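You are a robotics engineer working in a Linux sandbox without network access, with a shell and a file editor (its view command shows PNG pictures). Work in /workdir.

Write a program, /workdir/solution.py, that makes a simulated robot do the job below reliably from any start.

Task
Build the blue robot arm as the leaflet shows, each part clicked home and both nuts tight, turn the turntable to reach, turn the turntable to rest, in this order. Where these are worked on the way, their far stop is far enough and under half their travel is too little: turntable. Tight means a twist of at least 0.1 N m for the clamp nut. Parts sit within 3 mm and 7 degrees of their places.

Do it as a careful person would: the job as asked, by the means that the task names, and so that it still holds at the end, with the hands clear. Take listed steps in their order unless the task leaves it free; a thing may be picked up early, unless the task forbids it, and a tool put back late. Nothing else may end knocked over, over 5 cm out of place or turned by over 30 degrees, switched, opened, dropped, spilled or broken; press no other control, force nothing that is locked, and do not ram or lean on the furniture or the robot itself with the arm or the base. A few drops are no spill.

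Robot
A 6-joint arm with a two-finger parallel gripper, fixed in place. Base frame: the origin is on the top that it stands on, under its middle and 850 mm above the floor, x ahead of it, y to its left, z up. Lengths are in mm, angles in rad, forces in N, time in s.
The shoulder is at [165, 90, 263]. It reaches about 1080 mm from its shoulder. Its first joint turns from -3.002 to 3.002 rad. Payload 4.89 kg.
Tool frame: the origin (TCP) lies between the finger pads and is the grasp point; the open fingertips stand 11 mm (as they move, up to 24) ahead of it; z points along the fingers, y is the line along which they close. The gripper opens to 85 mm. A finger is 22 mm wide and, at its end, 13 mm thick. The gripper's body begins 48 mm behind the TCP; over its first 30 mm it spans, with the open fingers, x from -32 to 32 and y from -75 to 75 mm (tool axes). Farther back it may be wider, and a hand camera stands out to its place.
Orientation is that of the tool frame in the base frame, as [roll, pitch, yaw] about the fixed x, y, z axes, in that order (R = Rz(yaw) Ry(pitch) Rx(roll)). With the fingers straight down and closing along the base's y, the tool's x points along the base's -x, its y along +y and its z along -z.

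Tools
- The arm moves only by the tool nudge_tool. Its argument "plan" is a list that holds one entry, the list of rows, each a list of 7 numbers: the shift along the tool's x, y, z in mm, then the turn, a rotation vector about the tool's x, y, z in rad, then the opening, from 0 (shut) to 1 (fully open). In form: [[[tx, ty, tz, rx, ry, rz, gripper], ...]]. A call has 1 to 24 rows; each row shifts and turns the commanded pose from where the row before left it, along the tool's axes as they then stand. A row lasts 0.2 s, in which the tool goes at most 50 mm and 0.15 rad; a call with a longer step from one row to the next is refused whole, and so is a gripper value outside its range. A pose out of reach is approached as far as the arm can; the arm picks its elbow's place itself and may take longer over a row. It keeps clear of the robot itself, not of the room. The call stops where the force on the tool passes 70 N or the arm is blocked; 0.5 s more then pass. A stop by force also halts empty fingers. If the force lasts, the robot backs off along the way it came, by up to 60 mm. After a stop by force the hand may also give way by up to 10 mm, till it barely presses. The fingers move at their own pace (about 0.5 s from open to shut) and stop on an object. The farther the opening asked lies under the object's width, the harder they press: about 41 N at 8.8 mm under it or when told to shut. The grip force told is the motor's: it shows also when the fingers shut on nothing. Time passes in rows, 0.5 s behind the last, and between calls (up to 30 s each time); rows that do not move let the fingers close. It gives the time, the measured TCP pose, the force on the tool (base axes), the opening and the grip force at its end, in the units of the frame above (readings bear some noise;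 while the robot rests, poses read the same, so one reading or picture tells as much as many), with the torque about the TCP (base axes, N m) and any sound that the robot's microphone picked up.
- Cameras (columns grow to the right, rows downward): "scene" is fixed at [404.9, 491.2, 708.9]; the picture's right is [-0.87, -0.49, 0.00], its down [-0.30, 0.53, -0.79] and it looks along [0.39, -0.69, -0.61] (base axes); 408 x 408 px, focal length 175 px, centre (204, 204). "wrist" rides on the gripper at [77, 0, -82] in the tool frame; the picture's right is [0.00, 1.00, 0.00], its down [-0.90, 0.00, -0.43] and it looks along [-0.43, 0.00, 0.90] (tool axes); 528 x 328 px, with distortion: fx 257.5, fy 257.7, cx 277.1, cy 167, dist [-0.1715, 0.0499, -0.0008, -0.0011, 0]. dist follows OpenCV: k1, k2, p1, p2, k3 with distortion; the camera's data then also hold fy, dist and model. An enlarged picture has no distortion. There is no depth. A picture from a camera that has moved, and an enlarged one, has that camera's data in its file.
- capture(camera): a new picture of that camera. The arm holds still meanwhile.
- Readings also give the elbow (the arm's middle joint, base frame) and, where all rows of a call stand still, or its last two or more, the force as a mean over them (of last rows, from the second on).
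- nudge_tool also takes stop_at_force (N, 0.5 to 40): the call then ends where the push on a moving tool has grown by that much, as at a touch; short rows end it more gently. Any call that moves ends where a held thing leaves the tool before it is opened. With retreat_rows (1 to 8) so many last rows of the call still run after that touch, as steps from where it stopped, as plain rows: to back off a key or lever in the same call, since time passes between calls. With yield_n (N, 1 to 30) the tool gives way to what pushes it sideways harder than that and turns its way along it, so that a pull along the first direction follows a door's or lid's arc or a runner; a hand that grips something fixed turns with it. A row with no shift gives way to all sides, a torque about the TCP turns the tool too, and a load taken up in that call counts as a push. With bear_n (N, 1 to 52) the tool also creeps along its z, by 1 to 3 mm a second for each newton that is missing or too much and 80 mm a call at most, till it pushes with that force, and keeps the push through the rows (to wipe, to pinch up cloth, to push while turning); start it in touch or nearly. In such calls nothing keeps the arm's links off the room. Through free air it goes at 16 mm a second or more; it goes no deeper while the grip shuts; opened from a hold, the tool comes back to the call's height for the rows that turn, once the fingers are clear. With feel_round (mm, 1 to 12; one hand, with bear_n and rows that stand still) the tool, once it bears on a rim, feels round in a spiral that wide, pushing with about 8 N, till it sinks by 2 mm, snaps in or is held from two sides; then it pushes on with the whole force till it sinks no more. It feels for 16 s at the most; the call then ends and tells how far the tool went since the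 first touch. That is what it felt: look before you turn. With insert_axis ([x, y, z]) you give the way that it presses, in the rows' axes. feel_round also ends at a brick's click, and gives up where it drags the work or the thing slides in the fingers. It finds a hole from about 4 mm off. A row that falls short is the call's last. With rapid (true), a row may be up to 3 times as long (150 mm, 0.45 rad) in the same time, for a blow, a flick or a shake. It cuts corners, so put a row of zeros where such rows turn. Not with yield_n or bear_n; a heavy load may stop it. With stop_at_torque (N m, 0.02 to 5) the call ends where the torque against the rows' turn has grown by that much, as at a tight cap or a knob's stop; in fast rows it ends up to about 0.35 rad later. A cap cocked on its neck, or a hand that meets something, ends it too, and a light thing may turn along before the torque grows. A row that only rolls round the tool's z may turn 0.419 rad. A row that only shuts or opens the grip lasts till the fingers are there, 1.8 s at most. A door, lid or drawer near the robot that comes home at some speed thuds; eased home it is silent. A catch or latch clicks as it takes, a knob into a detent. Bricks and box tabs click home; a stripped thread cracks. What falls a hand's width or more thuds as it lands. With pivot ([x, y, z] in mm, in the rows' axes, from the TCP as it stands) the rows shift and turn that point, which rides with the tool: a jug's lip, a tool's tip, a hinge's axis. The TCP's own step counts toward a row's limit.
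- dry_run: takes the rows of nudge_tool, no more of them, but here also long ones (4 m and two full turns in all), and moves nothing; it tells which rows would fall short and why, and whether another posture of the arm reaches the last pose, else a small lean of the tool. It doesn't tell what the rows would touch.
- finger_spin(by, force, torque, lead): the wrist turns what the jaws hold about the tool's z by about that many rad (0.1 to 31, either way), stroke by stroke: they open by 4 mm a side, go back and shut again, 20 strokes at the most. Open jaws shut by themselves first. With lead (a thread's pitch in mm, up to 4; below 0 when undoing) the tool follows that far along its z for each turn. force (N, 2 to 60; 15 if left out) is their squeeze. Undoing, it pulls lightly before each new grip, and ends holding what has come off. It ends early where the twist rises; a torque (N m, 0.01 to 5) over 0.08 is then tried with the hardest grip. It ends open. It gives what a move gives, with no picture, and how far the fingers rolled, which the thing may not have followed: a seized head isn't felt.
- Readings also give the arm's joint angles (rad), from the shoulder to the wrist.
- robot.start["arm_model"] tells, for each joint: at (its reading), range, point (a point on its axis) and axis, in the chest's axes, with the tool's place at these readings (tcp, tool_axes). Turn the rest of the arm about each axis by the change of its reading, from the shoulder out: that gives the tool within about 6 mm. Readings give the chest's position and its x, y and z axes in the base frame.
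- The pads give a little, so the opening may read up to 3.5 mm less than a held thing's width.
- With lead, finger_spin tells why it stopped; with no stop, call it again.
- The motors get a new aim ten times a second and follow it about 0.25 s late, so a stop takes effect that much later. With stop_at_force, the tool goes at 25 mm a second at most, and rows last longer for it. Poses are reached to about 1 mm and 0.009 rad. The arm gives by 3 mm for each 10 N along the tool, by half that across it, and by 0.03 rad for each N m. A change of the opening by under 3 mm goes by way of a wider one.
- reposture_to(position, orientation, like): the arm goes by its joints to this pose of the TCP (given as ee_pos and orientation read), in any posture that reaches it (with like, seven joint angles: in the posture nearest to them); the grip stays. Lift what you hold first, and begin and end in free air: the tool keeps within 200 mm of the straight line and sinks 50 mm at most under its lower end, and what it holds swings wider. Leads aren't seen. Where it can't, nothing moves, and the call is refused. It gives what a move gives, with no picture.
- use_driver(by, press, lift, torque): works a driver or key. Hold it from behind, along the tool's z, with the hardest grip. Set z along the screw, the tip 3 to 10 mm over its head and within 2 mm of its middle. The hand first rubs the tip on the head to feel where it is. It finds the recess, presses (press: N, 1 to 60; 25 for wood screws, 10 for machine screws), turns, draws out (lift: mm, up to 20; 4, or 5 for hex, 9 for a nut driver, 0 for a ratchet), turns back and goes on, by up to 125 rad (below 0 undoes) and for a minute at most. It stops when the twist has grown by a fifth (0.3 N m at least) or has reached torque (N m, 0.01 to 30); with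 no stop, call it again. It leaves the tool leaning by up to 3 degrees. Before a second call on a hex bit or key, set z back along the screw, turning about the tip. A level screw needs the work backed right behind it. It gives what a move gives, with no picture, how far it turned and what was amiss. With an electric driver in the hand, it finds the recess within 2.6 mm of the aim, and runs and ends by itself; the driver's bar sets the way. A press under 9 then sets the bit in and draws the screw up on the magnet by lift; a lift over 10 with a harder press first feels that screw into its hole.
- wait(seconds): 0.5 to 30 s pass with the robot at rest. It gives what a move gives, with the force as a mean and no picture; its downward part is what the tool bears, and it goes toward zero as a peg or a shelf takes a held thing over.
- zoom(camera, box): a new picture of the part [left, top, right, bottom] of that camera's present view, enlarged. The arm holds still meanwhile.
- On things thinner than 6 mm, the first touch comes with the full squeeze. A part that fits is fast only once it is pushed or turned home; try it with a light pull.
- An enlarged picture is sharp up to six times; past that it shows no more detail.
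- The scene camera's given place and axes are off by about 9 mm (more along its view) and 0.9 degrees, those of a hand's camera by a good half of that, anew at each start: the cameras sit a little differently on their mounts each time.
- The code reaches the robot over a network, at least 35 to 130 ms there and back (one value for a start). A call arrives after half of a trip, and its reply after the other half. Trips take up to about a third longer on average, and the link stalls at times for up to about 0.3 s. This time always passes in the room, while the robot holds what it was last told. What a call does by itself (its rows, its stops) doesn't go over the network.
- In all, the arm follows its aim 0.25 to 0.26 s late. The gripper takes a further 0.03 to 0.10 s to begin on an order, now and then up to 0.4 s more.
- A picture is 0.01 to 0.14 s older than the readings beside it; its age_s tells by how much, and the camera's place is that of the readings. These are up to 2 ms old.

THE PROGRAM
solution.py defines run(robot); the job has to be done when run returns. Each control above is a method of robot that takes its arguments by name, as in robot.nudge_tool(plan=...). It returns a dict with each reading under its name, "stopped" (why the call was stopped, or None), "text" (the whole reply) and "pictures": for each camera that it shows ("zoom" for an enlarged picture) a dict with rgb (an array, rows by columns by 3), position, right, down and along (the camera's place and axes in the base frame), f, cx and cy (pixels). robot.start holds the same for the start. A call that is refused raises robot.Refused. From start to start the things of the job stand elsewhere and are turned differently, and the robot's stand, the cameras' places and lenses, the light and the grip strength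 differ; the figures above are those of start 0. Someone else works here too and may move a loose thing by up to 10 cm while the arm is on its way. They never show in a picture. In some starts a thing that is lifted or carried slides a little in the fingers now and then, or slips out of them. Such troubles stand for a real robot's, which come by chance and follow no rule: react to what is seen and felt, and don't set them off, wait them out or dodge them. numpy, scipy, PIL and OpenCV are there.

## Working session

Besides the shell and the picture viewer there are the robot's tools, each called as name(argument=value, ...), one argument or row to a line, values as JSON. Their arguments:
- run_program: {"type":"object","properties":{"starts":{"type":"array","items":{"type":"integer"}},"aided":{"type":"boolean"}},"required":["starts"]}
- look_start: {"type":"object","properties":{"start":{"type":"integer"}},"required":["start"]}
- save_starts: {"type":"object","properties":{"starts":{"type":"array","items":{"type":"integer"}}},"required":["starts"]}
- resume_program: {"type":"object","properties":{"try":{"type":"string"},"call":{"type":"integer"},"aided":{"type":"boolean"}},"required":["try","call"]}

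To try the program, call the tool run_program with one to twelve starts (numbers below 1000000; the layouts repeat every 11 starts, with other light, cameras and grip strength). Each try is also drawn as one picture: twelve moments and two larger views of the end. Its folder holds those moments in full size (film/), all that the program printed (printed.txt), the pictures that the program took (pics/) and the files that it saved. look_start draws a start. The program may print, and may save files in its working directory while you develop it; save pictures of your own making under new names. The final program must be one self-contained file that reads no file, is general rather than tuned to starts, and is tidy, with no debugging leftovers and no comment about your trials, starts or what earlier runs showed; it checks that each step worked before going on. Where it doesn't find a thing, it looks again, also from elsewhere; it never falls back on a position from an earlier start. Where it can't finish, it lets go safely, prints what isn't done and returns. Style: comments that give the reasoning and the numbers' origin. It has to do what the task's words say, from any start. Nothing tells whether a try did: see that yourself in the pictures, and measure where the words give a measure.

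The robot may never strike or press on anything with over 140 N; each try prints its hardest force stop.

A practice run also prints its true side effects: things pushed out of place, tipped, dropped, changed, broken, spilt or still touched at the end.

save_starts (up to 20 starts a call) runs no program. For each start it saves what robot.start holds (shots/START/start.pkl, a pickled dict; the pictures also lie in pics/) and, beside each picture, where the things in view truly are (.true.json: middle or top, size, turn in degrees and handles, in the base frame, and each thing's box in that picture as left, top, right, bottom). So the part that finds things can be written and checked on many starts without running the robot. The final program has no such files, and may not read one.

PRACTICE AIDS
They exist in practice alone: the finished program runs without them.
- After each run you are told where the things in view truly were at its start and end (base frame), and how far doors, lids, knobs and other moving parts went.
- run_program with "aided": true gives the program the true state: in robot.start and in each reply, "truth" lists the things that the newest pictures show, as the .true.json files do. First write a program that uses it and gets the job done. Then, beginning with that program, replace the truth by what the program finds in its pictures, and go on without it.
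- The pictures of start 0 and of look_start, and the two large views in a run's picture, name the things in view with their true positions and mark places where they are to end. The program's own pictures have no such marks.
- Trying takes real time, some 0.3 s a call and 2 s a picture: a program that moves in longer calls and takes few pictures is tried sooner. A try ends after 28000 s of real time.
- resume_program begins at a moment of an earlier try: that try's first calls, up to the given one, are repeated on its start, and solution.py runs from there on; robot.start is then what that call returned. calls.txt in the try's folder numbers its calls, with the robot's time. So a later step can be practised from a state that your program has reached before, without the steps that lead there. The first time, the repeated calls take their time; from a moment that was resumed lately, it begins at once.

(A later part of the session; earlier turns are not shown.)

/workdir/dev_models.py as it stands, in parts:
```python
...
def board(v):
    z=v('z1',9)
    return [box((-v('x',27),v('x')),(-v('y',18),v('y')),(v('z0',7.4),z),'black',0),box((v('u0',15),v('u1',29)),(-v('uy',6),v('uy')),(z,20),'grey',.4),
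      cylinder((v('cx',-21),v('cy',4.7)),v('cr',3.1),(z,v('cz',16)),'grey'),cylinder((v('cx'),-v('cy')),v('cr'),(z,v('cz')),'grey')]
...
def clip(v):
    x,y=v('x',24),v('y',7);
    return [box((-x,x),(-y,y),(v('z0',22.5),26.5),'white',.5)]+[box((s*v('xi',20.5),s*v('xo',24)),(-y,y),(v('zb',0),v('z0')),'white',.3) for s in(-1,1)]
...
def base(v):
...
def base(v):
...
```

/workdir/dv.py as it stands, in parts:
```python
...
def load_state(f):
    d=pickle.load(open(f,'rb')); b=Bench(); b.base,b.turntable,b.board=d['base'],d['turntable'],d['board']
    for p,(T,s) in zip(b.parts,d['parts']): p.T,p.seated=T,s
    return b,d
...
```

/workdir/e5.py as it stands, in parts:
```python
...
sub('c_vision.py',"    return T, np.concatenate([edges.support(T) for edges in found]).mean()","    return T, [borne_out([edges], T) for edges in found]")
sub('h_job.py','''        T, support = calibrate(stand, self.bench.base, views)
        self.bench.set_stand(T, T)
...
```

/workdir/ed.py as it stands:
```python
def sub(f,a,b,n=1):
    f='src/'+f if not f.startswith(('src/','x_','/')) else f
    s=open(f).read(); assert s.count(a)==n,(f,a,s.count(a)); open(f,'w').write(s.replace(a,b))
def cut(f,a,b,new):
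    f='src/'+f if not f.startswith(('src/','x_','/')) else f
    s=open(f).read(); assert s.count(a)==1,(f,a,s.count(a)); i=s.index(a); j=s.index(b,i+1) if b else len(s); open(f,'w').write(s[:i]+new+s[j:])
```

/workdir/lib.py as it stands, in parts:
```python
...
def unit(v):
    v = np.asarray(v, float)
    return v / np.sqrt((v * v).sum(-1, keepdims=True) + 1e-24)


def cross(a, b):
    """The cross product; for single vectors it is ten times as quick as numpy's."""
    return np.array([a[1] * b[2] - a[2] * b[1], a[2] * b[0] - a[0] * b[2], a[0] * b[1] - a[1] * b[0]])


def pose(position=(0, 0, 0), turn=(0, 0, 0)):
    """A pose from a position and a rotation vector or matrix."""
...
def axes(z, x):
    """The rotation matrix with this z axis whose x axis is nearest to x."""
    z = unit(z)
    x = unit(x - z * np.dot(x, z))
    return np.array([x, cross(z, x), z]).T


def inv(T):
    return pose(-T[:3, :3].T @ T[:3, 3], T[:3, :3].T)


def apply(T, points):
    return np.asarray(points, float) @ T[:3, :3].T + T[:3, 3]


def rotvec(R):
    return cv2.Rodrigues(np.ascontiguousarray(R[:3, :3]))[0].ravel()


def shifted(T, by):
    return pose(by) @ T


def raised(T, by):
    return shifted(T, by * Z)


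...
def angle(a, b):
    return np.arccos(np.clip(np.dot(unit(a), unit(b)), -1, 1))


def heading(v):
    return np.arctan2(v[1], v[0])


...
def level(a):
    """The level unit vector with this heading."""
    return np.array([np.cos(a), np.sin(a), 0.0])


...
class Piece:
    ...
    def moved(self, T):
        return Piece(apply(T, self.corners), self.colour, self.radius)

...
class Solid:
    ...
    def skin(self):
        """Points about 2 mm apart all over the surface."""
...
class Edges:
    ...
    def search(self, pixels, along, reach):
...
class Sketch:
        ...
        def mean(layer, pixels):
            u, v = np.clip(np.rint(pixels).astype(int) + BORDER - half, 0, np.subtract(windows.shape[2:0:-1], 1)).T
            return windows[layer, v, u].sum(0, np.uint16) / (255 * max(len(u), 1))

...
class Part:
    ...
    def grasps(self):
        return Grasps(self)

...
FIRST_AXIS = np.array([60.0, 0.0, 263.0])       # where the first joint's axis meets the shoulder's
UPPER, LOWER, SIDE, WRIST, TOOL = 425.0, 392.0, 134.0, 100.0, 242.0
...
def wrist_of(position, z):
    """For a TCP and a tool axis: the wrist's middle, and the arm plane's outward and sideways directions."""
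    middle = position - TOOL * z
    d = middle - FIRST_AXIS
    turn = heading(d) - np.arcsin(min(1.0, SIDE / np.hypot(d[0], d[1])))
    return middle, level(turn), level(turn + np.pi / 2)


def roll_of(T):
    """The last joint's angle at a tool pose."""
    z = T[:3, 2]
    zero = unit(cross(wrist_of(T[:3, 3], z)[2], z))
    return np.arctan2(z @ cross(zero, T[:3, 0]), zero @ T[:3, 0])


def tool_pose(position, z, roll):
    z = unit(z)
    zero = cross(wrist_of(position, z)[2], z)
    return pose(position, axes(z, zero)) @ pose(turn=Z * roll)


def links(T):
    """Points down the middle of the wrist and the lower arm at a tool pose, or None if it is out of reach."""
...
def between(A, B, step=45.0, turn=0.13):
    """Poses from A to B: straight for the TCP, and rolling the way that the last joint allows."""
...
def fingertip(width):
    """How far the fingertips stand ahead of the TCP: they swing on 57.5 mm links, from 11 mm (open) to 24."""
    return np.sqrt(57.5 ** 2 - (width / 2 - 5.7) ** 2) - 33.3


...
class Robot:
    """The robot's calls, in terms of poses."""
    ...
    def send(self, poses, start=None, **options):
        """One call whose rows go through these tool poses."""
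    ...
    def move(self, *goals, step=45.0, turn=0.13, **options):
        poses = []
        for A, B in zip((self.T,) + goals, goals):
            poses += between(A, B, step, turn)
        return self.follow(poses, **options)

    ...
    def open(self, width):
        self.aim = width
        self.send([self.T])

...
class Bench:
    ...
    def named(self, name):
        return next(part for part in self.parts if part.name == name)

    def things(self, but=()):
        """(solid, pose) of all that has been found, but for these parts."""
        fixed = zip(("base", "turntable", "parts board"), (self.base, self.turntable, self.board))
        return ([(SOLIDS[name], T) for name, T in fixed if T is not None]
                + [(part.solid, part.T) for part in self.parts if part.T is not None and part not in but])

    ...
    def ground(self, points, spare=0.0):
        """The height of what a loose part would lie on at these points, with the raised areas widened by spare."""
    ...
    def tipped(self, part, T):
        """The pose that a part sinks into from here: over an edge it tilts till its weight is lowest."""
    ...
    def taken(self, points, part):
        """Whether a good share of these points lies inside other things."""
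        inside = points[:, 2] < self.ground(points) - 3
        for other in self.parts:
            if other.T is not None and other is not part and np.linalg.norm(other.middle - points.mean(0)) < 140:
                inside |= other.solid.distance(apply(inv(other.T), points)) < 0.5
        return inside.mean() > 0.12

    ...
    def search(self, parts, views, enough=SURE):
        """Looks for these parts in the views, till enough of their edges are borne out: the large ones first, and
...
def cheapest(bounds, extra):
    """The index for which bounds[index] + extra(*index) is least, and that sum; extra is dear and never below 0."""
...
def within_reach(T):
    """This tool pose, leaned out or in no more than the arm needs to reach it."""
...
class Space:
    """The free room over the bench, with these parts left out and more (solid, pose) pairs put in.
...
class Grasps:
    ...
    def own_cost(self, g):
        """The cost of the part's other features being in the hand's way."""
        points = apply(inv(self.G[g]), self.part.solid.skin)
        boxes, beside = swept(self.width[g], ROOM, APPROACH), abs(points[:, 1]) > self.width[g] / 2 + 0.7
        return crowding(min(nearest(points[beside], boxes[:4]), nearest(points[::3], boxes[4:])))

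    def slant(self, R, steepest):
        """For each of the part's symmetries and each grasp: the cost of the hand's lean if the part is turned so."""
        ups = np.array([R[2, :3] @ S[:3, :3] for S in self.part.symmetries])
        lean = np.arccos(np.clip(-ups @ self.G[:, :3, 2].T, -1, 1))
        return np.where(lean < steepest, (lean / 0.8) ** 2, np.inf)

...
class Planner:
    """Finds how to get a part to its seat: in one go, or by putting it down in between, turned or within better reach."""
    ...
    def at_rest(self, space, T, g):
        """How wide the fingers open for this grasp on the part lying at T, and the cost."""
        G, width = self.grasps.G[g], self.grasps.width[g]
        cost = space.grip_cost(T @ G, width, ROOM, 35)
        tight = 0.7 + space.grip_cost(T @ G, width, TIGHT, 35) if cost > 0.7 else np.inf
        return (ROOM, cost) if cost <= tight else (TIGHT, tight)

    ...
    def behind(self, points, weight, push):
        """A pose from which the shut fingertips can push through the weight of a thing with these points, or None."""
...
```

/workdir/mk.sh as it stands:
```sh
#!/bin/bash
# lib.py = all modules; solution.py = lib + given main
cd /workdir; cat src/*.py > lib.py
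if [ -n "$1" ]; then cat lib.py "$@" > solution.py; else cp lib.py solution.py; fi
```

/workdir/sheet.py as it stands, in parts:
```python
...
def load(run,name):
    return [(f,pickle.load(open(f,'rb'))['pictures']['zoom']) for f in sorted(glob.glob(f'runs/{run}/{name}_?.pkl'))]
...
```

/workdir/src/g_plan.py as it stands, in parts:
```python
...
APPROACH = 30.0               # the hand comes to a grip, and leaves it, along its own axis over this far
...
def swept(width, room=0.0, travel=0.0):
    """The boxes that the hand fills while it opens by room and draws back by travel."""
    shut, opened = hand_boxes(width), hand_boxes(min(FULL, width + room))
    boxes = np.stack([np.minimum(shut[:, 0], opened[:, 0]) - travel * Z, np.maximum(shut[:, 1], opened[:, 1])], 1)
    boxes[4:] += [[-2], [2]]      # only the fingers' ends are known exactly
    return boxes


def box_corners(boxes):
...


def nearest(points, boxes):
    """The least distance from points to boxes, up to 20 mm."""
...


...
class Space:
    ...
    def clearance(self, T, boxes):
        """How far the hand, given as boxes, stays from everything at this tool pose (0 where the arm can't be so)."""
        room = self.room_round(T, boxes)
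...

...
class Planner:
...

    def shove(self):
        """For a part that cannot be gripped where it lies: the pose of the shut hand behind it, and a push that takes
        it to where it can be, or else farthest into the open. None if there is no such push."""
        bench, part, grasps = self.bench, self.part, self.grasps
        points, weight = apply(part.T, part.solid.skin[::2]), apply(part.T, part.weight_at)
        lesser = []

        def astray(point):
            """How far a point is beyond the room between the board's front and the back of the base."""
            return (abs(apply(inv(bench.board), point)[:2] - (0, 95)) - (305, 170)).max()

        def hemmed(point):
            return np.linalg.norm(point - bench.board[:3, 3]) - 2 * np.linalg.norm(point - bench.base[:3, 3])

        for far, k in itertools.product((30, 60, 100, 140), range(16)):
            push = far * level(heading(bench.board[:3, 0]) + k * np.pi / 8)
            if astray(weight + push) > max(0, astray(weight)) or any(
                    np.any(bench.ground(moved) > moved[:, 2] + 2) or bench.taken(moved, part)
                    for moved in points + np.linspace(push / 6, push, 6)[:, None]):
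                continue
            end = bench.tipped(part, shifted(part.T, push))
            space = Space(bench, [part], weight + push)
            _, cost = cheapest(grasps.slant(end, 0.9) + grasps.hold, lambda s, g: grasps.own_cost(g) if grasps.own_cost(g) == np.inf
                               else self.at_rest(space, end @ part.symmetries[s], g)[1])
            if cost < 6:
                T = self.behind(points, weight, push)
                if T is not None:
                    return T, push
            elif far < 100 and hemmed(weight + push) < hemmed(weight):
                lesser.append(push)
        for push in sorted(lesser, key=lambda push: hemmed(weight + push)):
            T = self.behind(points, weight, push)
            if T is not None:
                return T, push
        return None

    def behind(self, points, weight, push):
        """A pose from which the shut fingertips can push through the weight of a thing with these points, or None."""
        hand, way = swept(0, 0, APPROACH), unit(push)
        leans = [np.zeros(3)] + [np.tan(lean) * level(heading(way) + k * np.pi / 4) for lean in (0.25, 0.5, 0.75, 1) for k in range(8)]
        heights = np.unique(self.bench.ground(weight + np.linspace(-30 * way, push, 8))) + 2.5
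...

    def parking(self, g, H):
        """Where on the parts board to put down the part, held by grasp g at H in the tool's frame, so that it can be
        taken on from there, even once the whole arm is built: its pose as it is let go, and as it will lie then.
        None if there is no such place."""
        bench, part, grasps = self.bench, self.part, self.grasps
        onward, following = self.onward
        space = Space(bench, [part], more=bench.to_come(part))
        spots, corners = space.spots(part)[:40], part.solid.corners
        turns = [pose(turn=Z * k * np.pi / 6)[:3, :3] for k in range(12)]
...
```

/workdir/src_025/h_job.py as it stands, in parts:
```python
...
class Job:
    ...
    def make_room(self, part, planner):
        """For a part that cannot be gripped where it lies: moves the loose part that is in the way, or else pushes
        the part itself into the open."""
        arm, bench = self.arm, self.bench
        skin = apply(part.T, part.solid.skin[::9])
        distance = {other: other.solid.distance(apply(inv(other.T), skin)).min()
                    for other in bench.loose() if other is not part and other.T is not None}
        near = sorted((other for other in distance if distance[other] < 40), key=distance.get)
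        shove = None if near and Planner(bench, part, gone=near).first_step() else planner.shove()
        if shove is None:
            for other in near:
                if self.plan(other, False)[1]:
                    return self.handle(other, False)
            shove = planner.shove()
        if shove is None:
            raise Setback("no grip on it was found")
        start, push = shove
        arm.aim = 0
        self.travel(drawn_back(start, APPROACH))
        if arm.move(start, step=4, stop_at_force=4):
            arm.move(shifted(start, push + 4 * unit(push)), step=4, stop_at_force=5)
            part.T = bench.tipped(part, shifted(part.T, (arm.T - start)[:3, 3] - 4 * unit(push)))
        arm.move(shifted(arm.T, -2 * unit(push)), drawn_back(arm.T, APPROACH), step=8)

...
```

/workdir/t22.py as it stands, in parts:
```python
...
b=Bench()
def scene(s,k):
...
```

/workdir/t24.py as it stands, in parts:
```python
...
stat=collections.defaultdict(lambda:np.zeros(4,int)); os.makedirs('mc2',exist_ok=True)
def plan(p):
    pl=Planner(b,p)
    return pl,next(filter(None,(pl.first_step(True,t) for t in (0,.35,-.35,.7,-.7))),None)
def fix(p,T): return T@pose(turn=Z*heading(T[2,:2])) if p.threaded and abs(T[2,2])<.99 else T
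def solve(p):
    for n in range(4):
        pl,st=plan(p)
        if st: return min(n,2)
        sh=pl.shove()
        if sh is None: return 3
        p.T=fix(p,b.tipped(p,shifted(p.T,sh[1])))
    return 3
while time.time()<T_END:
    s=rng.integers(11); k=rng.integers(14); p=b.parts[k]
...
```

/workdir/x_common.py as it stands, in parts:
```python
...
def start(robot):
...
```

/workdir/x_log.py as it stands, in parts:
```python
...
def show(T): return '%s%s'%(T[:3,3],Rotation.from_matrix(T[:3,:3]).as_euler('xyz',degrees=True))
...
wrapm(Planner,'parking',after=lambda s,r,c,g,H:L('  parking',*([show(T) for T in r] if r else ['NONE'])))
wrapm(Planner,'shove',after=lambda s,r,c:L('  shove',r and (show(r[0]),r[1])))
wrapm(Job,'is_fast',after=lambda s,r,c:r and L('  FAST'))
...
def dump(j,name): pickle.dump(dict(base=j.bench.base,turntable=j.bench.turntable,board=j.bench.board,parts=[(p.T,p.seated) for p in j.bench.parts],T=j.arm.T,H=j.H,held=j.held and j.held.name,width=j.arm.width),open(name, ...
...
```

```bash
cd /workdir && ls mc2; cat > t25.py <<'EOF'
src=open('t22.py').read().split('cache=')[0]; exec(src)
s,k,T=pickle.load(open(sys.argv[1],'rb')); scene(s,k); part=p=b.parts[k]; p.T=T; bench=b; grasps=p.grasps
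print(p.name,(inv(b.base)@T).round(2), 'r',np.hypot(*(p.middle-FIRST_AXIS)[:2]), 'robot at',apply(inv(b.base),FIRST_AXIS))
self=Planner(b,p)
points, weight = apply(part.T, part.solid.skin[::2]), apply(part.T, part.weight_at)
def astray(point): return (abs(apply(inv(bench.board), point)[:2] - (0, 95)) - (305, 170)).max()
for far in (30,60):
    row=[]
    for k in range(16):
        push = far * level(heading(bench.board[:3, 0]) + k * np.pi / 8)
        if astray(weight + push) > max(0, astray(weight)): row.append('astr'); continue
        if any(np.any(bench.ground(moved) > moved[:, 2] + 2) for moved in points + np.linspace(push / 6, push, 6)[:, None]): row.append('grnd'); continue
        if any(bench.taken(moved, part) for moved in points + np.linspace(push / 6, push, 6)[:, None]): row.append('takn'); continue
        t0=time.time(); T=self.behind(points,weight,push); t1=time.time()
        end = bench.tipped(part, shifted(part.T, push)); space = Space(bench, [part], weight + push)
        _, cost = cheapest(grasps.slant(end, 0.9) + grasps.hold, lambda s, g: grasps.own_cost(g) if grasps.own_cost(g) == np.inf else self.at_rest(space, end @ part.symmetries[s], g)[1])
        row.append('%s%.1f(%.1f,%.1f)'%('H' if T is None else '',cost,t1-t0,time.time()-t1))
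    print(far,*row,flush=True)
EOF
for f in mc2/10_11* mc2/8_11* mc2/1_4*; do timeout 170 python3 t25.py $f; done
```

```text
0_12_88452.pkl
10_11_47848.pkl
1_4_15755.pkl
8_11_9614.pkl
claw servo [[ -0.08  -0.01   1.   -74.45]
 [  0.27  -0.96   0.01 -81.71]
 [  0.96   0.26   0.08   8.72]
 [  0.     0.     0.     1.  ]] r 759.0835843128302 robot at [-809.25 -202.18  263.  ]
30 Hinf(0.8,0.3) grnd grnd grnd grnd grnd grnd grnd grnd takn grnd grnd grnd grnd grnd takn
60 Hinf(0.8,0.2) grnd grnd grnd grnd grnd grnd grnd grnd grnd grnd grnd grnd grnd grnd grnd
claw servo [[  0.     0.98   0.18  49.1 ]
 [  0.     0.18  -0.98 -30.4 ]
 [ -1.     0.     0.    15.75]
 [  0.     0.     0.     1.  ]] r 875.4791238135745 robot at [-809.87 -199.68  263.  ]
30 Hinf(4.7,0.6) Hinf(2.0,0.3) Hinf(1.8,0.2) grnd grnd grnd grnd grnd grnd grnd H3.9(1.9,0.7) H4.3(3.1,0.4) H4.4(3.2,0.3) H4.3(5.2,0.3) H4.1(5.0,0.6) H5.6(4.8,0.7)
60 Hinf(4.6,0.1) Hinf(2.3,0.0) Hinf(1.9,0.0) takn grnd grnd grnd grnd grnd grnd H5.4(2.7,0.4) H6.8(3.5,0.5) H4.6(4.2,0.4) Hinf(6.0,0.4) H3.7(6.3,0.2) Hinf(6.1,0.3)
left clamp nut [[ 1.   -0.07  0.   25.71]
 [-0.07 -1.    0.   55.9 ]
 [ 0.    0.   -1.   22.65]
 [ 0.    0.    0.    1.  ]] r 880.0246438425464 robot at [-825.8  -166.32  263.  ]
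30 Hinf(0.4,4.8) astr astr astr astr astr astr astr grnd grnd grnd grnd grnd grnd Hinf(0.5,4.4) Hinf(0.7,4.8)
60 Hinf(1.0,3.9) astr astr astr astr astr astr astr grnd grnd grnd grnd grnd grnd Hinf(0.7,4.6) takn
```

```bash
cd /workdir && cat > x_drag.py <<'EOF'


def run(robot):
    arm=Robot(robot)
    def truth(cam='scene'): return robot.capture(camera=cam)['truth']
    first=robot.start['truth']
    def of(ts,name,near): return min((t for t in ts if name in t['name']),key=lambda t:np.linalg.norm(np.subtract(t['centre'],near)),default=None)
    out=[]
    for n,(name,lean,force) in enumerate((('claw servo',0.,3),('nut',0.,3),('finger',0.5,3),('clip',0.5,3),('bar',0.7,5),('elbow',0.5,3),('claw plate',.3,3))):
        t=of(truth(),name,(650,0,0))
        if t is None: print(name,'not seen'); continue
        c=np.array(t['centre'],float); way=level(n*1.3)
        z=unit(np.tan(lean)*unit((c-FIRST_AXIS)*(1,1,0))-Z)
        T=within_reach(tool_pose(c+60*Z-z*fingertip(0),z,0))
        arm.aim=0; arm.move(raised(arm.T,max(0,160-arm.T[2,3])),raised(T,80)); arm.move(T)
        arm.move(raised(T,-62),step=2.5,stop_at_force=3); h=arm.T[2,3]; P=arm.T
        r=arm.send([shifted(P,2.5*k*way) for k in range(1,13)],bear_n=force,insert_axis=[float(v) for v in -arm.T[2,:3]])
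        moved=(arm.T-P)[:3,3]; F=arm.force
        arm.move(raised(arm.T,120))
        e=of(truth('wrist')+truth(),name,c+30*way)
        print(name,'lean',lean,'hand',moved.round(0),'F',F,'part',e and (np.array(e['centre'])-c),t.get('tilt'),e and e.get('tilt'),r['stopped'])
EOF
./mk.sh x_drag.py
```

```text
(no output)
```

run_program(
  starts=[0],
  aided=true,
)

```text
start 0: the program ran to its end; ended at 97 s after 56 calls; force stops 0; side effects: none; picture: runs/026_start0/film.png
truly, at the start (base frame, mm): robot arm base middle [885.0, 205.0, 31.0], turned 0.0 degrees; clamp bar middle [700.0, 71.0, 12.0], turned -3.0 degrees; control board middle [996.0, 20.0, 10.0], turned -62.0 degrees; battery pack middle [919.0, -79.0, 19.0], turned 81.0 degrees; shoulder servo middle [604.0, 106.0, 24.0], turned -144.0 degrees; clamp nut middle [1074.0, -26.0, 7.0], turned -64.0 degrees; clamp nut middle [541.0, 5.0, 15.0], turned 59.0 degrees; upper arm middle [486.0, 73.0, 25.0], turned 153.0 degrees; elbow servo middle [601.0, -9.0, 26.0], turned -5.0 degrees; servo clip middle [467.0, -48.0, 17.0], turned 9.0 degrees; forearm middle [661.0, -100.0, 20.0], turned 179.0 degrees; claw plate middle [812.0, 56.0, 19.0], turned 3.0 degrees; claw servo middle [707.0, 113.0, 15.0], turned -156.0 degrees; claw finger middle [809.0, -78.0, 14.0], turned 131.0 degrees; claw finger middle [744.0, -17.0, 14.0], turned -4.0 degrees; turntable middle [869.0, 208.0, 68.0], turned to 0.0 degrees (shut 0.0, open 120.0)
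truly, at the end (base frame, mm): robot arm base middle [885.0, 205.0, 31.0], turned 0.0 degrees; clamp bar middle [700.0, 71.0, 12.0], turned -3.0 degrees; control board middle [996.0, 20.0, 10.0], turned -62.0 degrees; battery pack middle [919.0, -79.0, 19.0], turned 81.0 degrees; shoulder servo middle [604.0, 106.0, 24.0], turned -144.0 degrees; clamp nut middle [1081.0, 3.0, 7.0], turned -64.0 degrees; upper arm middle [486.0, 73.0, 25.0], turned 153.0 degrees; elbow servo middle [603.0, -10.0, 26.0], turned -3.0 degrees; servo clip middle [465.0, -50.0, 17.0], turned 7.0 degrees; forearm middle [661.0, -100.0, 20.0], turned 179.0 degrees; claw plate middle [816.0, 62.0, 19.0], turned 2.0 degrees; claw finger middle [809.0, -78.0, 14.0], turned 131.0 degrees; claw finger middle [732.0, -12.0, 14.0], turned -4.0 degrees; turntable middle [869.0, 208.0, 68.0], turned to 0.0 degrees (shut 0.0, open 120.0); plywood parts board middle [710.0, 5.0, 12.0], turned 0.0 degrees; robot arm leaflet middle [642.0, 400.0, 133.0], turned -4.0 degrees
truly, parts that move: turntable turns from 0 (shut) to 120 (open) degrees: 0 at the start, 0 to 0 on the way, 0 at the end
claw servo lean 0.0 hand [30.  1. -3.] F [-0.1  0.2  0. ] part [ 6. -1.  0.] 0 0 None
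nut lean 0.0 hand [ 8. 29.  0.] F [ 0.9 -1.4  2.4] part [ 7. 29.  0.] 0 0 None
finger lean 0.5 hand [-25.  15.   0.] F [ 1.7 -1.6  2.7] part [-12.   5.   0.] 0 0 None
clip lean 0.5 hand [-22. -20.  -3.] F [-0.4  0.2  1. ] part [-2. -2.  0.] 10 10 None
bar lean 0.7 hand [ 14. -27.  -8.] F [0.3 0.8 0.5] part [0. 0. 0.] 0 0 None
elbow lean 0.5 hand [30.  7. -1.] F [-0.7 -1.2  0.7] part [ 2. -1.  0.] 0 0 None
claw plate lean 0.3 hand [ 2. 30. -2.] F [-0.6 -1.   0.8] part [4. 6. 0.] 0 0 None
```

```bash
cd /workdir && python3 - <<'EOF'
exec(open('ed.py').read())
f='src/g_plan.py'
cut(f,'''    def shove(self):''','''    def parking(self''','''    def shove(self):
        """For a part that cannot be gripped where it lies: a push that takes it to where it can be, or else farthest
        into the open, with the hand's pose and opening at its start. None if there is no such push."""
        bench, part, grasps = self.bench, self.part, self.grasps
        points, weight = apply(part.T, part.solid.skin[::2]), apply(part.T, part.weight_at)

        def astray(point):
            """How far a point is beyond the room between the board's front and the back of the base."""
            return (abs(apply(inv(bench.board), point)[:2] - (0, 95)) - (305, 170)).max()

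        def hemmed(point):
            return np.linalg.norm(point - bench.board[:3, 3]) - 2 * np.linalg.norm(point - bench.base[:3, 3])

        def pushes():
            lesser = []
            for far, k in itertools.product((30, 60, 100, 140), range(16)):
                push = far * level(heading(bench.board[:3, 0]) + k * np.pi / 8)
                if astray(weight + push) > max(0, astray(weight)) or any(
                        np.mean(bench.ground(moved) > moved[:, 2] + 2) > 0.02 or bench.taken(moved, part)
                        for moved in points + np.linspace(push / 6, push, 6)[:, None]):
                    continue
                end, space = bench.tipped(part, shifted(part.T, push)), Space(bench, [part], weight + push)
                _, cost = cheapest(grasps.slant(end, 0.9) + grasps.hold, lambda s, g: np.inf if grasps.own_cost(g) == np.inf
                                   else grasps.own_cost(g) + self.at_rest(space, end @ part.symmetries[s], g)[1])
                if cost < 6:
                    yield push
                elif far < 100 and hemmed(weight + push) < hemmed(weight):
                    lesser.append(push)
            yield from sorted(lesser, key=lambda push: hemmed(weight + push))

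        for push in pushes():
            for width, side in ((0, 0), (70, 1), (70, -1)):
                T = self.behind(points, weight, push, width, side)
                if T is not None:
                    return push, T, width
        return None

    def behind(self, points, weight, push, width, side):
        """A pose from which a fingertip (side 1 or -1; with 0, both) can push through the weight of a thing with these
        points, or None."""
        hand, way, tip = swept(width, 0, APPROACH), unit(push), pose((0, -side * (width / 2 + 6), -fingertip(width)))
        leans = [np.zeros(3)] + [np.tan(lean) * level(heading(way) + k * np.pi / 4) for lean in (0.25, 0.5, 0.8) for k in range(8)]
        heights = np.unique(self.bench.ground(weight + np.linspace(-30 * way, push, 8))) + 2.5
        for lean, height, aside, k in itertools.product(leans, heights, (0, 6, -6), range(4)):
            T = pose(weight + aside * cross(Z, way), axes(lean - Z, level(heading(way) + k * np.pi / 2))) @ tip
            T = raised(T, height - apply(T, box_corners(hand))[:, 2].min())
            if links(T) is None or self.here.clearance(shifted(T, -10 * way), hand) < 2.5:
                continue
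            while nearest(apply(inv(T), points), hand) < 3:
                T = shifted(T, -2 * way)
            touches = nearest(apply(inv(shifted(T, 9 * way + 1.5 * Z)), points), swept(width)[:4]) == 0
            if touches and all(self.here.clearance(shifted(T, step), hand) > 2.5 for step in np.linspace(0 * push, push + 4 * way, 8)):
                return T
        return None

''')
sub('h_job.py','''        start, push = shove
        arm.aim = 0
''','''        push, start, arm.aim = shove
''')
sub('x_log.py',"r and (show(r[0]),r[1])","r and (show(r[1]),r[0],r[2])")
EOF
./mk.sh; sed -i 's/shifted(p.T,sh\[1\])/shifted(p.T,sh[0])/' t24.py; cat > t25.py <<'EOF'
src=open('t24.py').read(); exec(src.split('# Monte')[0]); exec(src[src.index('def plan'):src.index('while time')])
for f in sys.argv[1:]:
    if f.startswith('mc'):
        s,k,T=pickle.load(open(f,'rb')); scene(s,k); p=b.parts[k]; p.T=T
    else:
        st,name=f.split(':'); b,d=load_state(sorted(glob.glob('runs/025_start%s/state*.pkl'%st))[-1]); p=b.named(name)
    print(f,p.name,apply(inv(b.base),p.middle).round(0),end=' ')
    for n in range(4):
        t0=time.time(); pl,st=plan(p)
        if st: print('GRIP %.0fs'%(time.time()-t0),end=' '); break
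        t1=time.time(); sh=pl.shove()
        print('(%.0f+%.0fs)'%(t1-t0,time.time()-t1),sh and ((inv(b.base)[:3,:3]@sh[0]).round(0),sh[2],round(np.degrees(angle(sh[1][:3,2],-Z)))),end=' ',flush=True)
        if sh is None: break
        p.T=fix(p,b.tipped(p,shifted(p.T,sh[0])))
    print(flush=True)
EOF
(OMP_NUM_THREADS=1 timeout 550 python3 t25.py "28:right clamp nut" "30:blue claw finger" mc2/0_12* > o1.txt 2>&1 &) ; OMP_NUM_THREADS=1 timeout 550 python3 t25.py mc2/10_11* mc2/8_11* mc2/1_4*; sleep 3; cat o1.txt
```

```text
Traceback (most recent call last):
  File "/workdir/t25.py", line 1, in <module>
    src=open('t24.py').read(); exec(src.split('# Monte')[0]); exec(src[src.index('def plan'):src.index('while time')])
                                                                       ~~~~~~~~~^^^^^^^^^^^^
ValueError: substring not foundTraceback (most recent call last):
  File "/workdir/t25.py", line 1, in <module>
    src=open('t24.py').read(); exec(src.split('# Monte')[0]); exec(src[src.index('def plan'):src.index('while time')])
                                                                       ~~~~~~~~~^^^^^^^^^^^^
ValueError: substring not found
```

```bash
cd /workdir && sed -i '1s/.*/txt=open("t24.py").read(); exec(txt.split("# Monte")[0]); exec(txt[txt.index("def plan"):txt.index("while time")])/' t25.py
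(OMP_NUM_THREADS=1 timeout 550 python3 t25.py "28:right clamp nut" "30:blue claw finger" mc2/0_12* > o1.txt 2>&1 &) ; OMP_NUM_THREADS=1 timeout 550 python3 t25.py mc2/10_11* mc2/8_11* mc2/1_4*; sleep 3; cat o1.txt
```

```text
mc2/10_11_47848.pkl claw servo [-60. -82.  10.] (13+10s) None 
mc2/8_11_9614.pkl claw servo [ 52. -45.  16.] (8+76s) (array([28., 11.,  0.]), 0, 14) (4+49s) None 
mc2/1_4_15755.pkl left clamp nut [26. 56. 16.] (18+33s) None 
28:right clamp nut right clamp nut [ 65. -50.  18.] (15+20s) (array([ 22., -21.,   0.]), 0, 46) GRIP 3s 
30:blue claw finger blue claw finger [-80.  47.  16.] (5+51s) None 
mc2/0_12_88452.pkl green claw finger [-124.   35.   11.] (4+7s) (array([ 11., -28.,   0.]), 0, 29) GRIP 1s 
```

```bash
cd /workdir && cat > t26.py <<'EOF'
txt=open("t24.py").read(); exec(txt.split("# Monte")[0])
ims=[]
for f in sys.argv[1:]:
    if f.startswith('mc'):
        s,k,T=pickle.load(open(f,'rb')); scene(s,k); p=b.parts[k]; p.T=T
    else:
        st,name=f.split(':'); b,d=load_state(sorted(glob.glob('runs/025_start%s/state*.pkl'%st))[-1]); p=b.named(name)
    im=np.full((450,600,3),255,np.uint8)
    pts=np.vstack([apply(inv(b.base)@T,so.skin) for so,T in b.things([p])]); pts=pts[np.argsort(pts[:,2])]
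    col=cv2.applyColorMap(np.uint8(np.sqrt(np.clip(pts[:,2],0,260)/260)*255)[:,None],cv2.COLORMAP_JET)[:,0]
    for q,c in zip(pts,col): cv2.circle(im,(int(350+1.5*q[0]),int(130-1.5*q[1])),1,tuple(int(v) for v in c),-1)
    for q in apply(inv(b.base)@p.T,p.solid.skin): cv2.circle(im,(int(350+1.5*q[0]),int(130-1.5*q[1])),1,(0,0,0),-1)
    ims.append(im); print(f,'robot',apply(inv(b.base),FIRST_AXIS).round(0))
cv2.imwrite('m.png',np.hstack(ims))
EOF
python3 t26.py mc2/10_11* "30:blue claw finger"
```

```text
mc2/10_11_47848.pkl robot [-809. -202.  263.]
30:blue claw finger robot [-809. -203.  263.]
```

View /workdir/m.png

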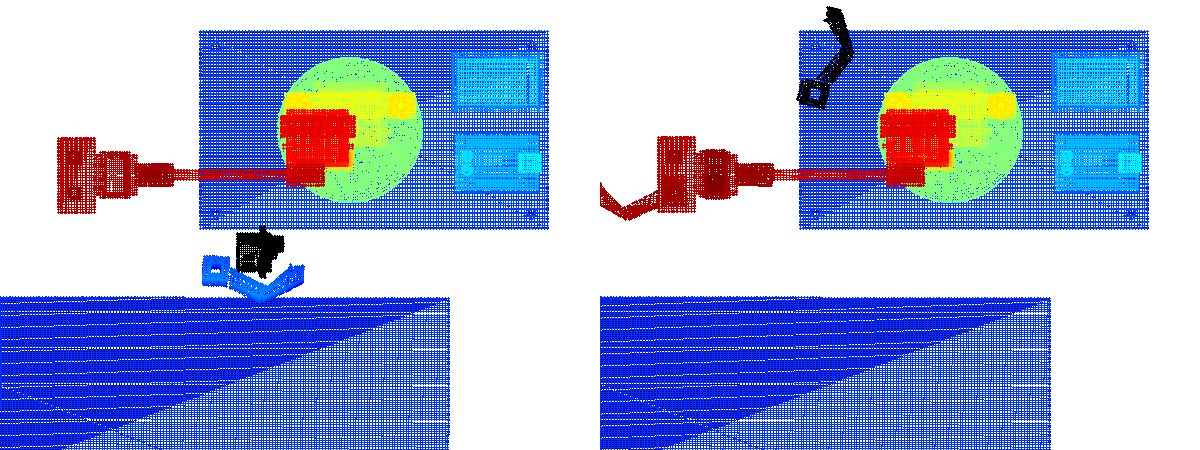

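```bash
cd /workdir && grep -n -B2 -A6 "out of reach" runs/025_start29/log.txt | cut -c1-260 | head -40; grep -h "out of reach" runs/02[1-5]_*/log.txt | cut -c1-200 | sort | uniq | head -20; grep -n "reach" runs/025_start29/calls.txt | head -5 | cut -c1-400
```

```text
14- 159   search 2 {'battery p': 0.0, 'forearm': 0.0}
15- 204   search 9 {'battery p': 0.0, 'forearm': 0.0}
16: 284      nudge_ {} [184.8 207.5 303.1] F [-0.3 -0.2  1.1] w85.4 ["out of reach, approached as far as the arm can: row 21 (row 21: the arm would meet the robot's body; short by "]
17: 284   SETBACK the arm stopped on its way: out of reach
18- 284 == battery pack  rt 809 cpu 232
19- 315   search 9 {'battery p': 0.0, 'forearm': 0.22}
20: 393      nudge_ {} [184.4 207.2 304.3] F [-0.1  0.8 -0.5] w85.4 ["out of reach, approached as far as the arm can: row 21 (row 21: the arm would meet the robot's body; short by "]
21: 393   SETBACK the arm stopped on its way: out of reach
22- 394 == battery pack  rt 1018 cpu 334
23- 424   search 9 {'battery p': 0.0, 'forearm': 0.23}
24- 528   search 23 {'battery p': 0.0}
25: 607      nudge_ {} [184.1 207.6 304.5] F [1.2 0.3 0.4] w85.3 ["out of reach, approached as far as the arm can: row 21 (row 21: the arm would meet the robot's body; short by "]
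26: 607   SETBACK the arm stopped on its way: out of reach
27- 608 == battery pack  rt 1367 cpu 500
28- 638   search 9 {'battery p': 0.0, 'forearm': 0.22}
29: 719      nudge_ {} [184.  206.8 302.8] F [-0.5  0.1  0.2] w85.3 ["out of reach, approached as far as the arm can: row 21 (row 21: the arm would meet the robot's body; short by "]
30: 719   SETBACK the arm stopped on its way: out of reach
31- 719 == battery pack  rt 1598 cpu 584
32- 751   search 9 {'battery p': 0.0}
33- 856   search 23 {'battery p': 0.0}
34- 960   search 23 {'battery p': 0.0}
35- 960 GIVING UP Traceback (most recent call last):
36-  File "solution.py", line 2330, in run
 284      nudge_ {} [184.8 207.5 303.1] F [-0.3 -0.2  1.1] w85.4 ["out of reach, approached as far as the arm can: row 21 (row 21: the arm would meet the robot's body; short by "]
 284   SETBACK the arm stopped on its way: out of reach
 393      nudge_ {} [184.4 207.2 304.3] F [-0.1  0.8 -0.5] w85.4 ["out of reach, approached as far as the arm can: row 21 (row 21: the arm would meet the robot's body; short by "]
 393   SETBACK the arm stopped on its way: out of reach
 607      nudge_ {} [184.1 207.6 304.5] F [1.2 0.3 0.4] w85.3 ["out of reach, approached as far as the arm can: row 21 (row 21: the arm would meet the robot's body; short by "]
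 607   SETBACK the arm stopped on its way: out of reach
 719      nudge_ {} [184.  206.8 302.8] F [-0.5  0.1  0.2] w85.3 ["out of reach, approached as far as the arm can: row 21 (row 21: the arm would meet the robot's body; short by "]
 719   SETBACK the arm stopped on its way: out of reach
```

```bash
cd /workdir && cat > t27.py <<'EOF'
exec(open('dv.py').read())
def info(T):
    z=T[:3,2]; middle,outward,sideways=wrist_of(T[:3,3],z); link=middle-WRIST*unit(cross(z,sideways))
    r,h=(link-FIRST_AXIS)@outward,link[2]-FIRST_AXIS[2]
    return r,h,np.hypot(r,h),np.hypot(*(T[:2,3]-FIRST_AXIS[:2])),T[2,3],(T[:3,3]-FIRST_AXIS)@outward,z@outward,z@sideways,roll_of(T),heading(outward)
d=pickle.load(open('runs/025_start29/state0284.pkl','rb')); print(np.round(info(d['T']),2))
print(open('runs/024_start10/calls.txt').read()[:600])
EOF
python3 t27.py; ls runs/024_start10 | head -20; ls runs/024_start10/pics | head -5; cat runs/024_start10/pics/$(ls runs/024_start10/pics | grep json | sed -n 5p) | head -c 700
```

```text
calls.txt
film.png
log.txt
o001.jpg
o002.jpg
o003.jpg
o004.jpg
o005.jpg
o006.jpg
o007.jpg
o008.jpg
o009.jpg
o010.jpg
o011.jpg
o012.jpg
o013.jpg
o014.jpg
o015.jpg
o016.jpg
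o017.jpgTraceback (most recent call last):
  File "/workdir/t27.py", line 6, in <module>
    d=pickle.load(open('runs/025_start29/state0284.pkl','rb')); print(np.round(info(d['T']),2))
                  ~~~~^^^^^^^^^^^^^^^^^^^^^^^^^^^^^^^^^^^^^^^
FileNotFoundError: [Errno 2] No such file or directory: 'runs/025_start29/state0284.pkl'
ls: cannot access 'runs/024_start10/pics': No such file or directory
ls: cannot access 'runs/024_start10/pics': No such file or directory
cat: runs/024_start10/pics/: No such file or directory
```

```bash
cd /workdir && ls runs/025_start29 | grep -v jpg; ls runs/024_start10 | grep -v jpg; sed -i 's/state0284.pkl/state0283.pkl/' t27.py; python3 t27.py; df -h /workdir | tail -1; du -sh runs
```

```text
calls.txt
film
film.png
log.txt
pics
printed.txt
solution.py
state0138.pkl
state0283.pkl
state0393.pkl
state0607.pkl
state0718.pkl
calls.txt
film.png
log.txt
printed.txt
solution.py
[143.   293.53 326.51 242.14 303.1  208.06  -0.14  -0.04   0.06   0.49]
1 2.6 s nudge_tool
2 6.3 s nudge_tool
3 7.3 s wait
4 7.4 s zoom
5 8.8 s wait
6 8.9 s zoom
7 12.4 s wait
8 12.5 s zoom
9 18.3 s nudge_tool
10 19.4 s wait
11 19.5 s zoom
12 21.3 s nudge_tool
13 22.4 s wait
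14 22.5 s zoom
15 24.7 s nudge_tool
16 25.8 s wait
17 25.9 s zoom
18 29.2 s nudge_tool
19 30.3 s wait
20 30.4 s zoom
21 35.9 s nudge_tool
22 36.7 s nudge_tool
23 37.8 s wait
24 37.9 s zoom
25 39.3 s nudge_tool
26 40.4 s wait
27 40.5 s zoom
28 47.4 s nudge_tool
29 48.5 s wait
30 48.6 s zoom
31 53.4 s nudge_tool
32 54.5 s wait
33 54.6 s zoom
34 56.9 s nudge_tool
35 57.9 s wait
36 58.0 s zoom
37 
/dev/vda        252G  2.4G   79G   3% /
856M	runs
```

```bash
cd /workdir && cat > x_body.py <<'EOF'


def run(robot):
    import pickle,re
    arm=Robot(robot); out=[]
    for hd,z,lean,roll in itertools.product((-1.4,-0.7,0,0.7,1.3),(20,130,300),(-0.4,0,0.5),(0,1.6,-1.6,2.9)):
        Ds=np.arange(360,139,-11.)
        poses=[tool_pose(FIRST_AXIS*(1,1,0)+D*level(hd)+z*Z,np.tan(lean)*level(hd)-Z,roll) for D in Ds]
        pre=between(arm.T,poses[0],4000,1.3)[:-1][:3]
        rows,last=[],arm.T
        for T in pre+poses:
            s=inv(last)@T; rows.append([*map(float,s[:3,3]),*map(float,rotvec(s)),1.0]); last=T
        try: text=robot.dry_run(plan=[rows])['text']
        except robot.Refused as e: text='REFUSED %s'%e
        out.append((hd,z,lean,roll,len(pre),poses,text))
    pickle.dump(out,open('body.pkl','wb'))
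    print(out[0][-1][:600])
EOF
./mk.sh x_body.py
```

```text
(no output)
```

run_program(
  starts=[0],
  aided=true,
)

```text
start 0: the program ran to its end; ended at 24 s after 180 calls; force stops 0; side effects: none; picture: runs/027_start0/film.png
truly, at the start (base frame, mm): robot arm base middle [885.0, 205.0, 31.0], turned 0.0 degrees; clamp bar middle [700.0, 71.0, 12.0], turned -3.0 degrees; control board middle [996.0, 20.0, 10.0], turned -62.0 degrees; battery pack middle [919.0, -79.0, 19.0], turned 81.0 degrees; shoulder servo middle [604.0, 106.0, 24.0], turned -144.0 degrees; clamp nut middle [1074.0, -26.0, 7.0], turned -64.0 degrees; clamp nut middle [541.0, 5.0, 15.0], turned 59.0 degrees; upper arm middle [486.0, 73.0, 25.0], turned 153.0 degrees; elbow servo middle [601.0, -9.0, 26.0], turned -5.0 degrees; servo clip middle [467.0, -48.0, 17.0], turned 9.0 degrees; forearm middle [661.0, -100.0, 20.0], turned 179.0 degrees; claw plate middle [812.0, 56.0, 19.0], turned 3.0 degrees; claw servo middle [707.0, 113.0, 15.0], turned -156.0 degrees; claw finger middle [809.0, -78.0, 14.0], turned 131.0 degrees; claw finger middle [744.0, -17.0, 14.0], turned -4.0 degrees; turntable middle [869.0, 208.0, 68.0], turned to 0.0 degrees (shut 0.0, open 120.0)
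truly, at the end (base frame, mm): robot arm base middle [885.0, 205.0, 31.0], turned 0.0 degrees; clamp bar middle [700.0, 71.0, 12.0], turned -3.0 degrees; control board middle [996.0, 20.0, 10.0], turned -62.0 degrees; battery pack middle [919.0, -79.0, 19.0], turned 81.0 degrees; shoulder servo middle [604.0, 106.0, 24.0], turned -144.0 degrees; clamp nut middle [1074.0, -26.0, 7.0], turned -64.0 degrees; clamp nut middle [541.0, 5.0, 15.0], turned 59.0 degrees; upper arm middle [486.0, 73.0, 25.0], turned 153.0 degrees; elbow servo middle [601.0, -9.0, 26.0], turned -5.0 degrees; servo clip middle [467.0, -48.0, 17.0], turned 9.0 degrees; forearm middle [661.0, -100.0, 20.0], turned 179.0 degrees; claw plate middle [812.0, 56.0, 19.0], turned 3.0 degrees; claw servo middle [707.0, 113.0, 15.0], turned -156.0 degrees; claw finger middle [809.0, -78.0, 14.0], turned 131.0 degrees; claw finger middle [744.0, -17.0, 14.0], turned -4.0 degrees; turntable middle [869.0, 208.0, 68.0], turned to 0.0 degrees (shut 0.0, open 120.0)
truly, parts that move: turntable turns from 0 (shut) to 120 (open) degrees: 0 at the start, 0 to 0 on the way, 0 at the end
would fall short: row 14, 15, 16, 17, 18, 19, 20, 21, 22 (row 14: the arm would meet the robot's body; short by 7.0 mm and 0.017 rad; no clear posture reaches the last pose from here)
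```

```bash
cd /workdir && ./mk.sh && cat > t27.py <<'EOF'
exec(open('dv.py').read())
def info(T):
    z=T[:3,2]; middle,outward,sideways=wrist_of(T[:3,3],z); link=middle-WRIST*unit(cross(z,sideways))
    r,h=(link-FIRST_AXIS)@outward,link[2]-FIRST_AXIS[2]
    return r,h
rows=collections.defaultdict(list)
for hd,z,lean,roll,n,poses,text in pickle.load(open('runs/027_start0/body.pkl','rb')):
    m=re.search(r'would fall short: rows? (\d+)',text)
    k=int(m[1])-1-n if m else len(poses)
    mine=next((i for i,T in enumerate(poses) if links(T) is None),len(poses))
    rows[z,lean].append('%s%d/%d'%('*' if k<mine else '',360-11*k,360-11*mine) if 'REFUSED' not in text else 'R')
for k,v in rows.items(): print(k,' '.join(v))
EOF
python3 t27.py
```

```text
(20, -0.4) 228/239 *272/239 *272/239 217/239 184/228 184/228 184/228 184/228 184/228 184/228 184/228 184/228 184/228 195/228 195/228 184/228 184/228 184/228 184/228 184/228
(20, 0) 283/338 283/338 283/338 283/338 283/327 283/327 283/327 283/327 283/327 283/327 283/327 283/327 283/327 283/327 283/327 283/327 *360/327 *360/327 *371/327 *371/327
(20, 0.5) 360/360 360/360 360/360 *371/360 360/360 360/360 360/360 360/360 360/360 360/360 360/360 360/360 360/360 360/360 360/360 *371/360 360/360 360/360 *371/360 *371/360
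(130, -0.4) 162/239 173/239 173/239 129/239 162/228 140/228 140/228 129/228 162/228 140/228 140/228 129/228 162/228 140/228 151/228 129/228 173/228 173/228 173/228 173/228
(130, 0) 250/338 250/338 250/338 250/338 250/294 250/294 250/294 250/294 250/294 250/294 250/294 250/294 250/294 250/294 250/294 250/294 250/294 250/294 250/294 250/294
(130, 0.5) 360/360 360/360 360/360 360/360 360/360 360/360 360/360 360/360 360/360 360/360 360/360 360/360 360/360 360/360 360/360 360/360 360/360 360/360 *371/360 *371/360
(300, -0.4) 129/239 129/239 129/239 129/239 129/228 129/228 129/228 129/228 129/228 129/228 129/228 129/228 129/228 129/228 129/228 129/228 *360/228 *360/228 *360/228 *360/228
(300, 0) 151/338 184/338 184/338 162/338 151/250 184/250 184/250 162/250 151/250 184/250 184/250 151/250 151/250 184/250 184/250 162/250 *360/250 *360/250 *360/250 *360/250
(300, 0.5) 250/360 239/360 250/360 250/360 250/360 239/360 250/360 250/360 250/360 239/360 250/360 250/360 250/360 239/360 250/360 250/360 360/360 360/360 360/360 360/360
```

```bash
cd /workdir && grep -rh "out of reach" runs/0[01]*/printed.txt runs/0[01]*/log.txt 2>/dev/null | cut -c1-420 | sort | uniq | head -5; grep -rh "the commanded" runs/0[01]*/printed.txt 2>/dev/null | cut -c1-300 | sort | uniq | head -3; python3 - <<'EOF'
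exec(open('dv.py').read())
for s in range(11):
    B,D,Ts=pickle.load(open('scene%d.pkl'%s,'rb'))
    P=np.array([T[:3,3] for T in Ts])-FIRST_AXIS
    print(s,'D %.0f-%.0f'%(np.hypot(P[:,0],P[:,1]).min(),np.hypot(P[:,0],P[:,1]).max()),'hd %.2f %.2f'%(np.arctan2(P[:,1],P[:,0]).min(),np.arctan2(P[:,1],P[:,0]).max()),'base %.2f'%heading(B[:3,3]-FIRST_AXIS),end=' | ')
for hd,z,lean,roll,n,poses,text in pickle.load(open('runs/027_start0/body.pkl','rb')):
    if hd>1 and z==300 and roll==0: print(lean,n,text[:300])
EOF
```

```text
  104.0 nudge_ {} [844.  238.4 310.5] F [-0.2 -0.4  0.3] M [ 0.02 -0.02  0.01] w 44.1 0.1 ['out of reach, approached as far as the arm can: row 2 (row 2: joint 3 at its end (1 is at the shoulder); short by 12.0 mm and 0.0 rad)'] rt0.7
 647      nudge_ {} [ 241.8 -335.3  110. ] F [-0.9  0.1 -0.9] w46.9 ["out of reach, approached as far as the arm can: row 17 (row 17: the arm would meet the robot's body; short by "]
 647   SETBACK the arm stopped on its way: out of reach
 660      nudge_ {} [ 242.4 -334.5  112.2] F [ 0.5  0.8 -0.2] w47.3 ["out of reach, approached as far as the arm can: row 16 (row 16: the arm would meet the robot's body; short by "]
 660   SETBACK the arm stopped on its way: out of reach
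  106.9 nudge_ {'stop_at_force': 5} [883.3 212.7 111.9] F [-0.3 -0.1 -0.6] M [-0.02  0.01 -0.02] w 38.1 40.7 ["stopped in row 5: the force on the tool changed by as much as was asked; the commanded pose now lies on the row's line, as far along as the tool got"] rt1.4
  108.6 nudge_ {'stop_at_force': 8} [603.3   2.5  45.9] F [ 0.2 -0.8  4.5] M [-0.05 -0.05  0.01] w 40.3 0.3 ["stopped in row 1: the force on the tool changed by as much as was asked; the commanded pose now lies on the row's line, as far along as the tool got"] rt1.5
  108.7 nudge_ {'stop_at_force': 8} [882.8 213.2 103.3] F [-1.   3.1 -2. ] M [-0.03  0.03 -0.04] w 38.1 40.6 ['heard: snap', "stopped in row 5: the force on the tool changed by as much as was asked; the commanded pose now lies on the row's line, as far along as the tool got"] rt1.3
0 D 393-1014 hd -0.18 0.17 base 0.25 | 1 D 336-1044 hd -1.06 -0.61 base -0.59 | 2 D 383-874 hd -0.26 0.34 base 0.25 | 3 D 317-1027 hd -0.97 -0.67 base -0.59 | 4 D 360-993 hd -0.21 0.28 base 0.25 | 5 D 389-970 hd -0.16 0.29 base 0.25 | 6 D 354-887 hd -0.16 0.29 base 0.23 | 7 D 256-907 hd -0.24 0.28 base 0.25 | 8 D 339-1039 hd -0.20 0.30 base 0.25 | 9 D 351-981 hd -0.18 0.30 base 0.25 | 10 D 361-1035 hd -0.14 0.28 base 0.25 | -0.4 0 would fall short: row 1, 2, 3, 4, 5, 6, 7, 8, 9, 10, 11, 12, 13, 14, 15, 16, 17, 18, 19, 20, 21 (row 1: the arm would meet the robot's body; short by 143.0 mm and 0.227 rad; no clear posture reaches the last pose from here; it does with the tool turned by [-0.349, 0.367, -0.105] rad about the base a
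0 0 would fall short: row 1, 2, 3, 4, 5, 6, 7, 8, 9, 10, 11, 12, 13, 14, 15, 16, 17, 18, 19, 20, 21 (row 1: the arm would meet the robot's body; short by 126.0 mm and 0.175 rad; no clear posture reaches the last pose from here)
0.5 0 would fall short: row 1, 2, 3, 4, 5, 11, 12, 13, 14, 15, 16, 17, 18, 19, 20, 21 (row 1: the arm would meet the robot's body; short by 47.0 mm and 0.07 rad; no clear posture reaches the last pose from here)
```

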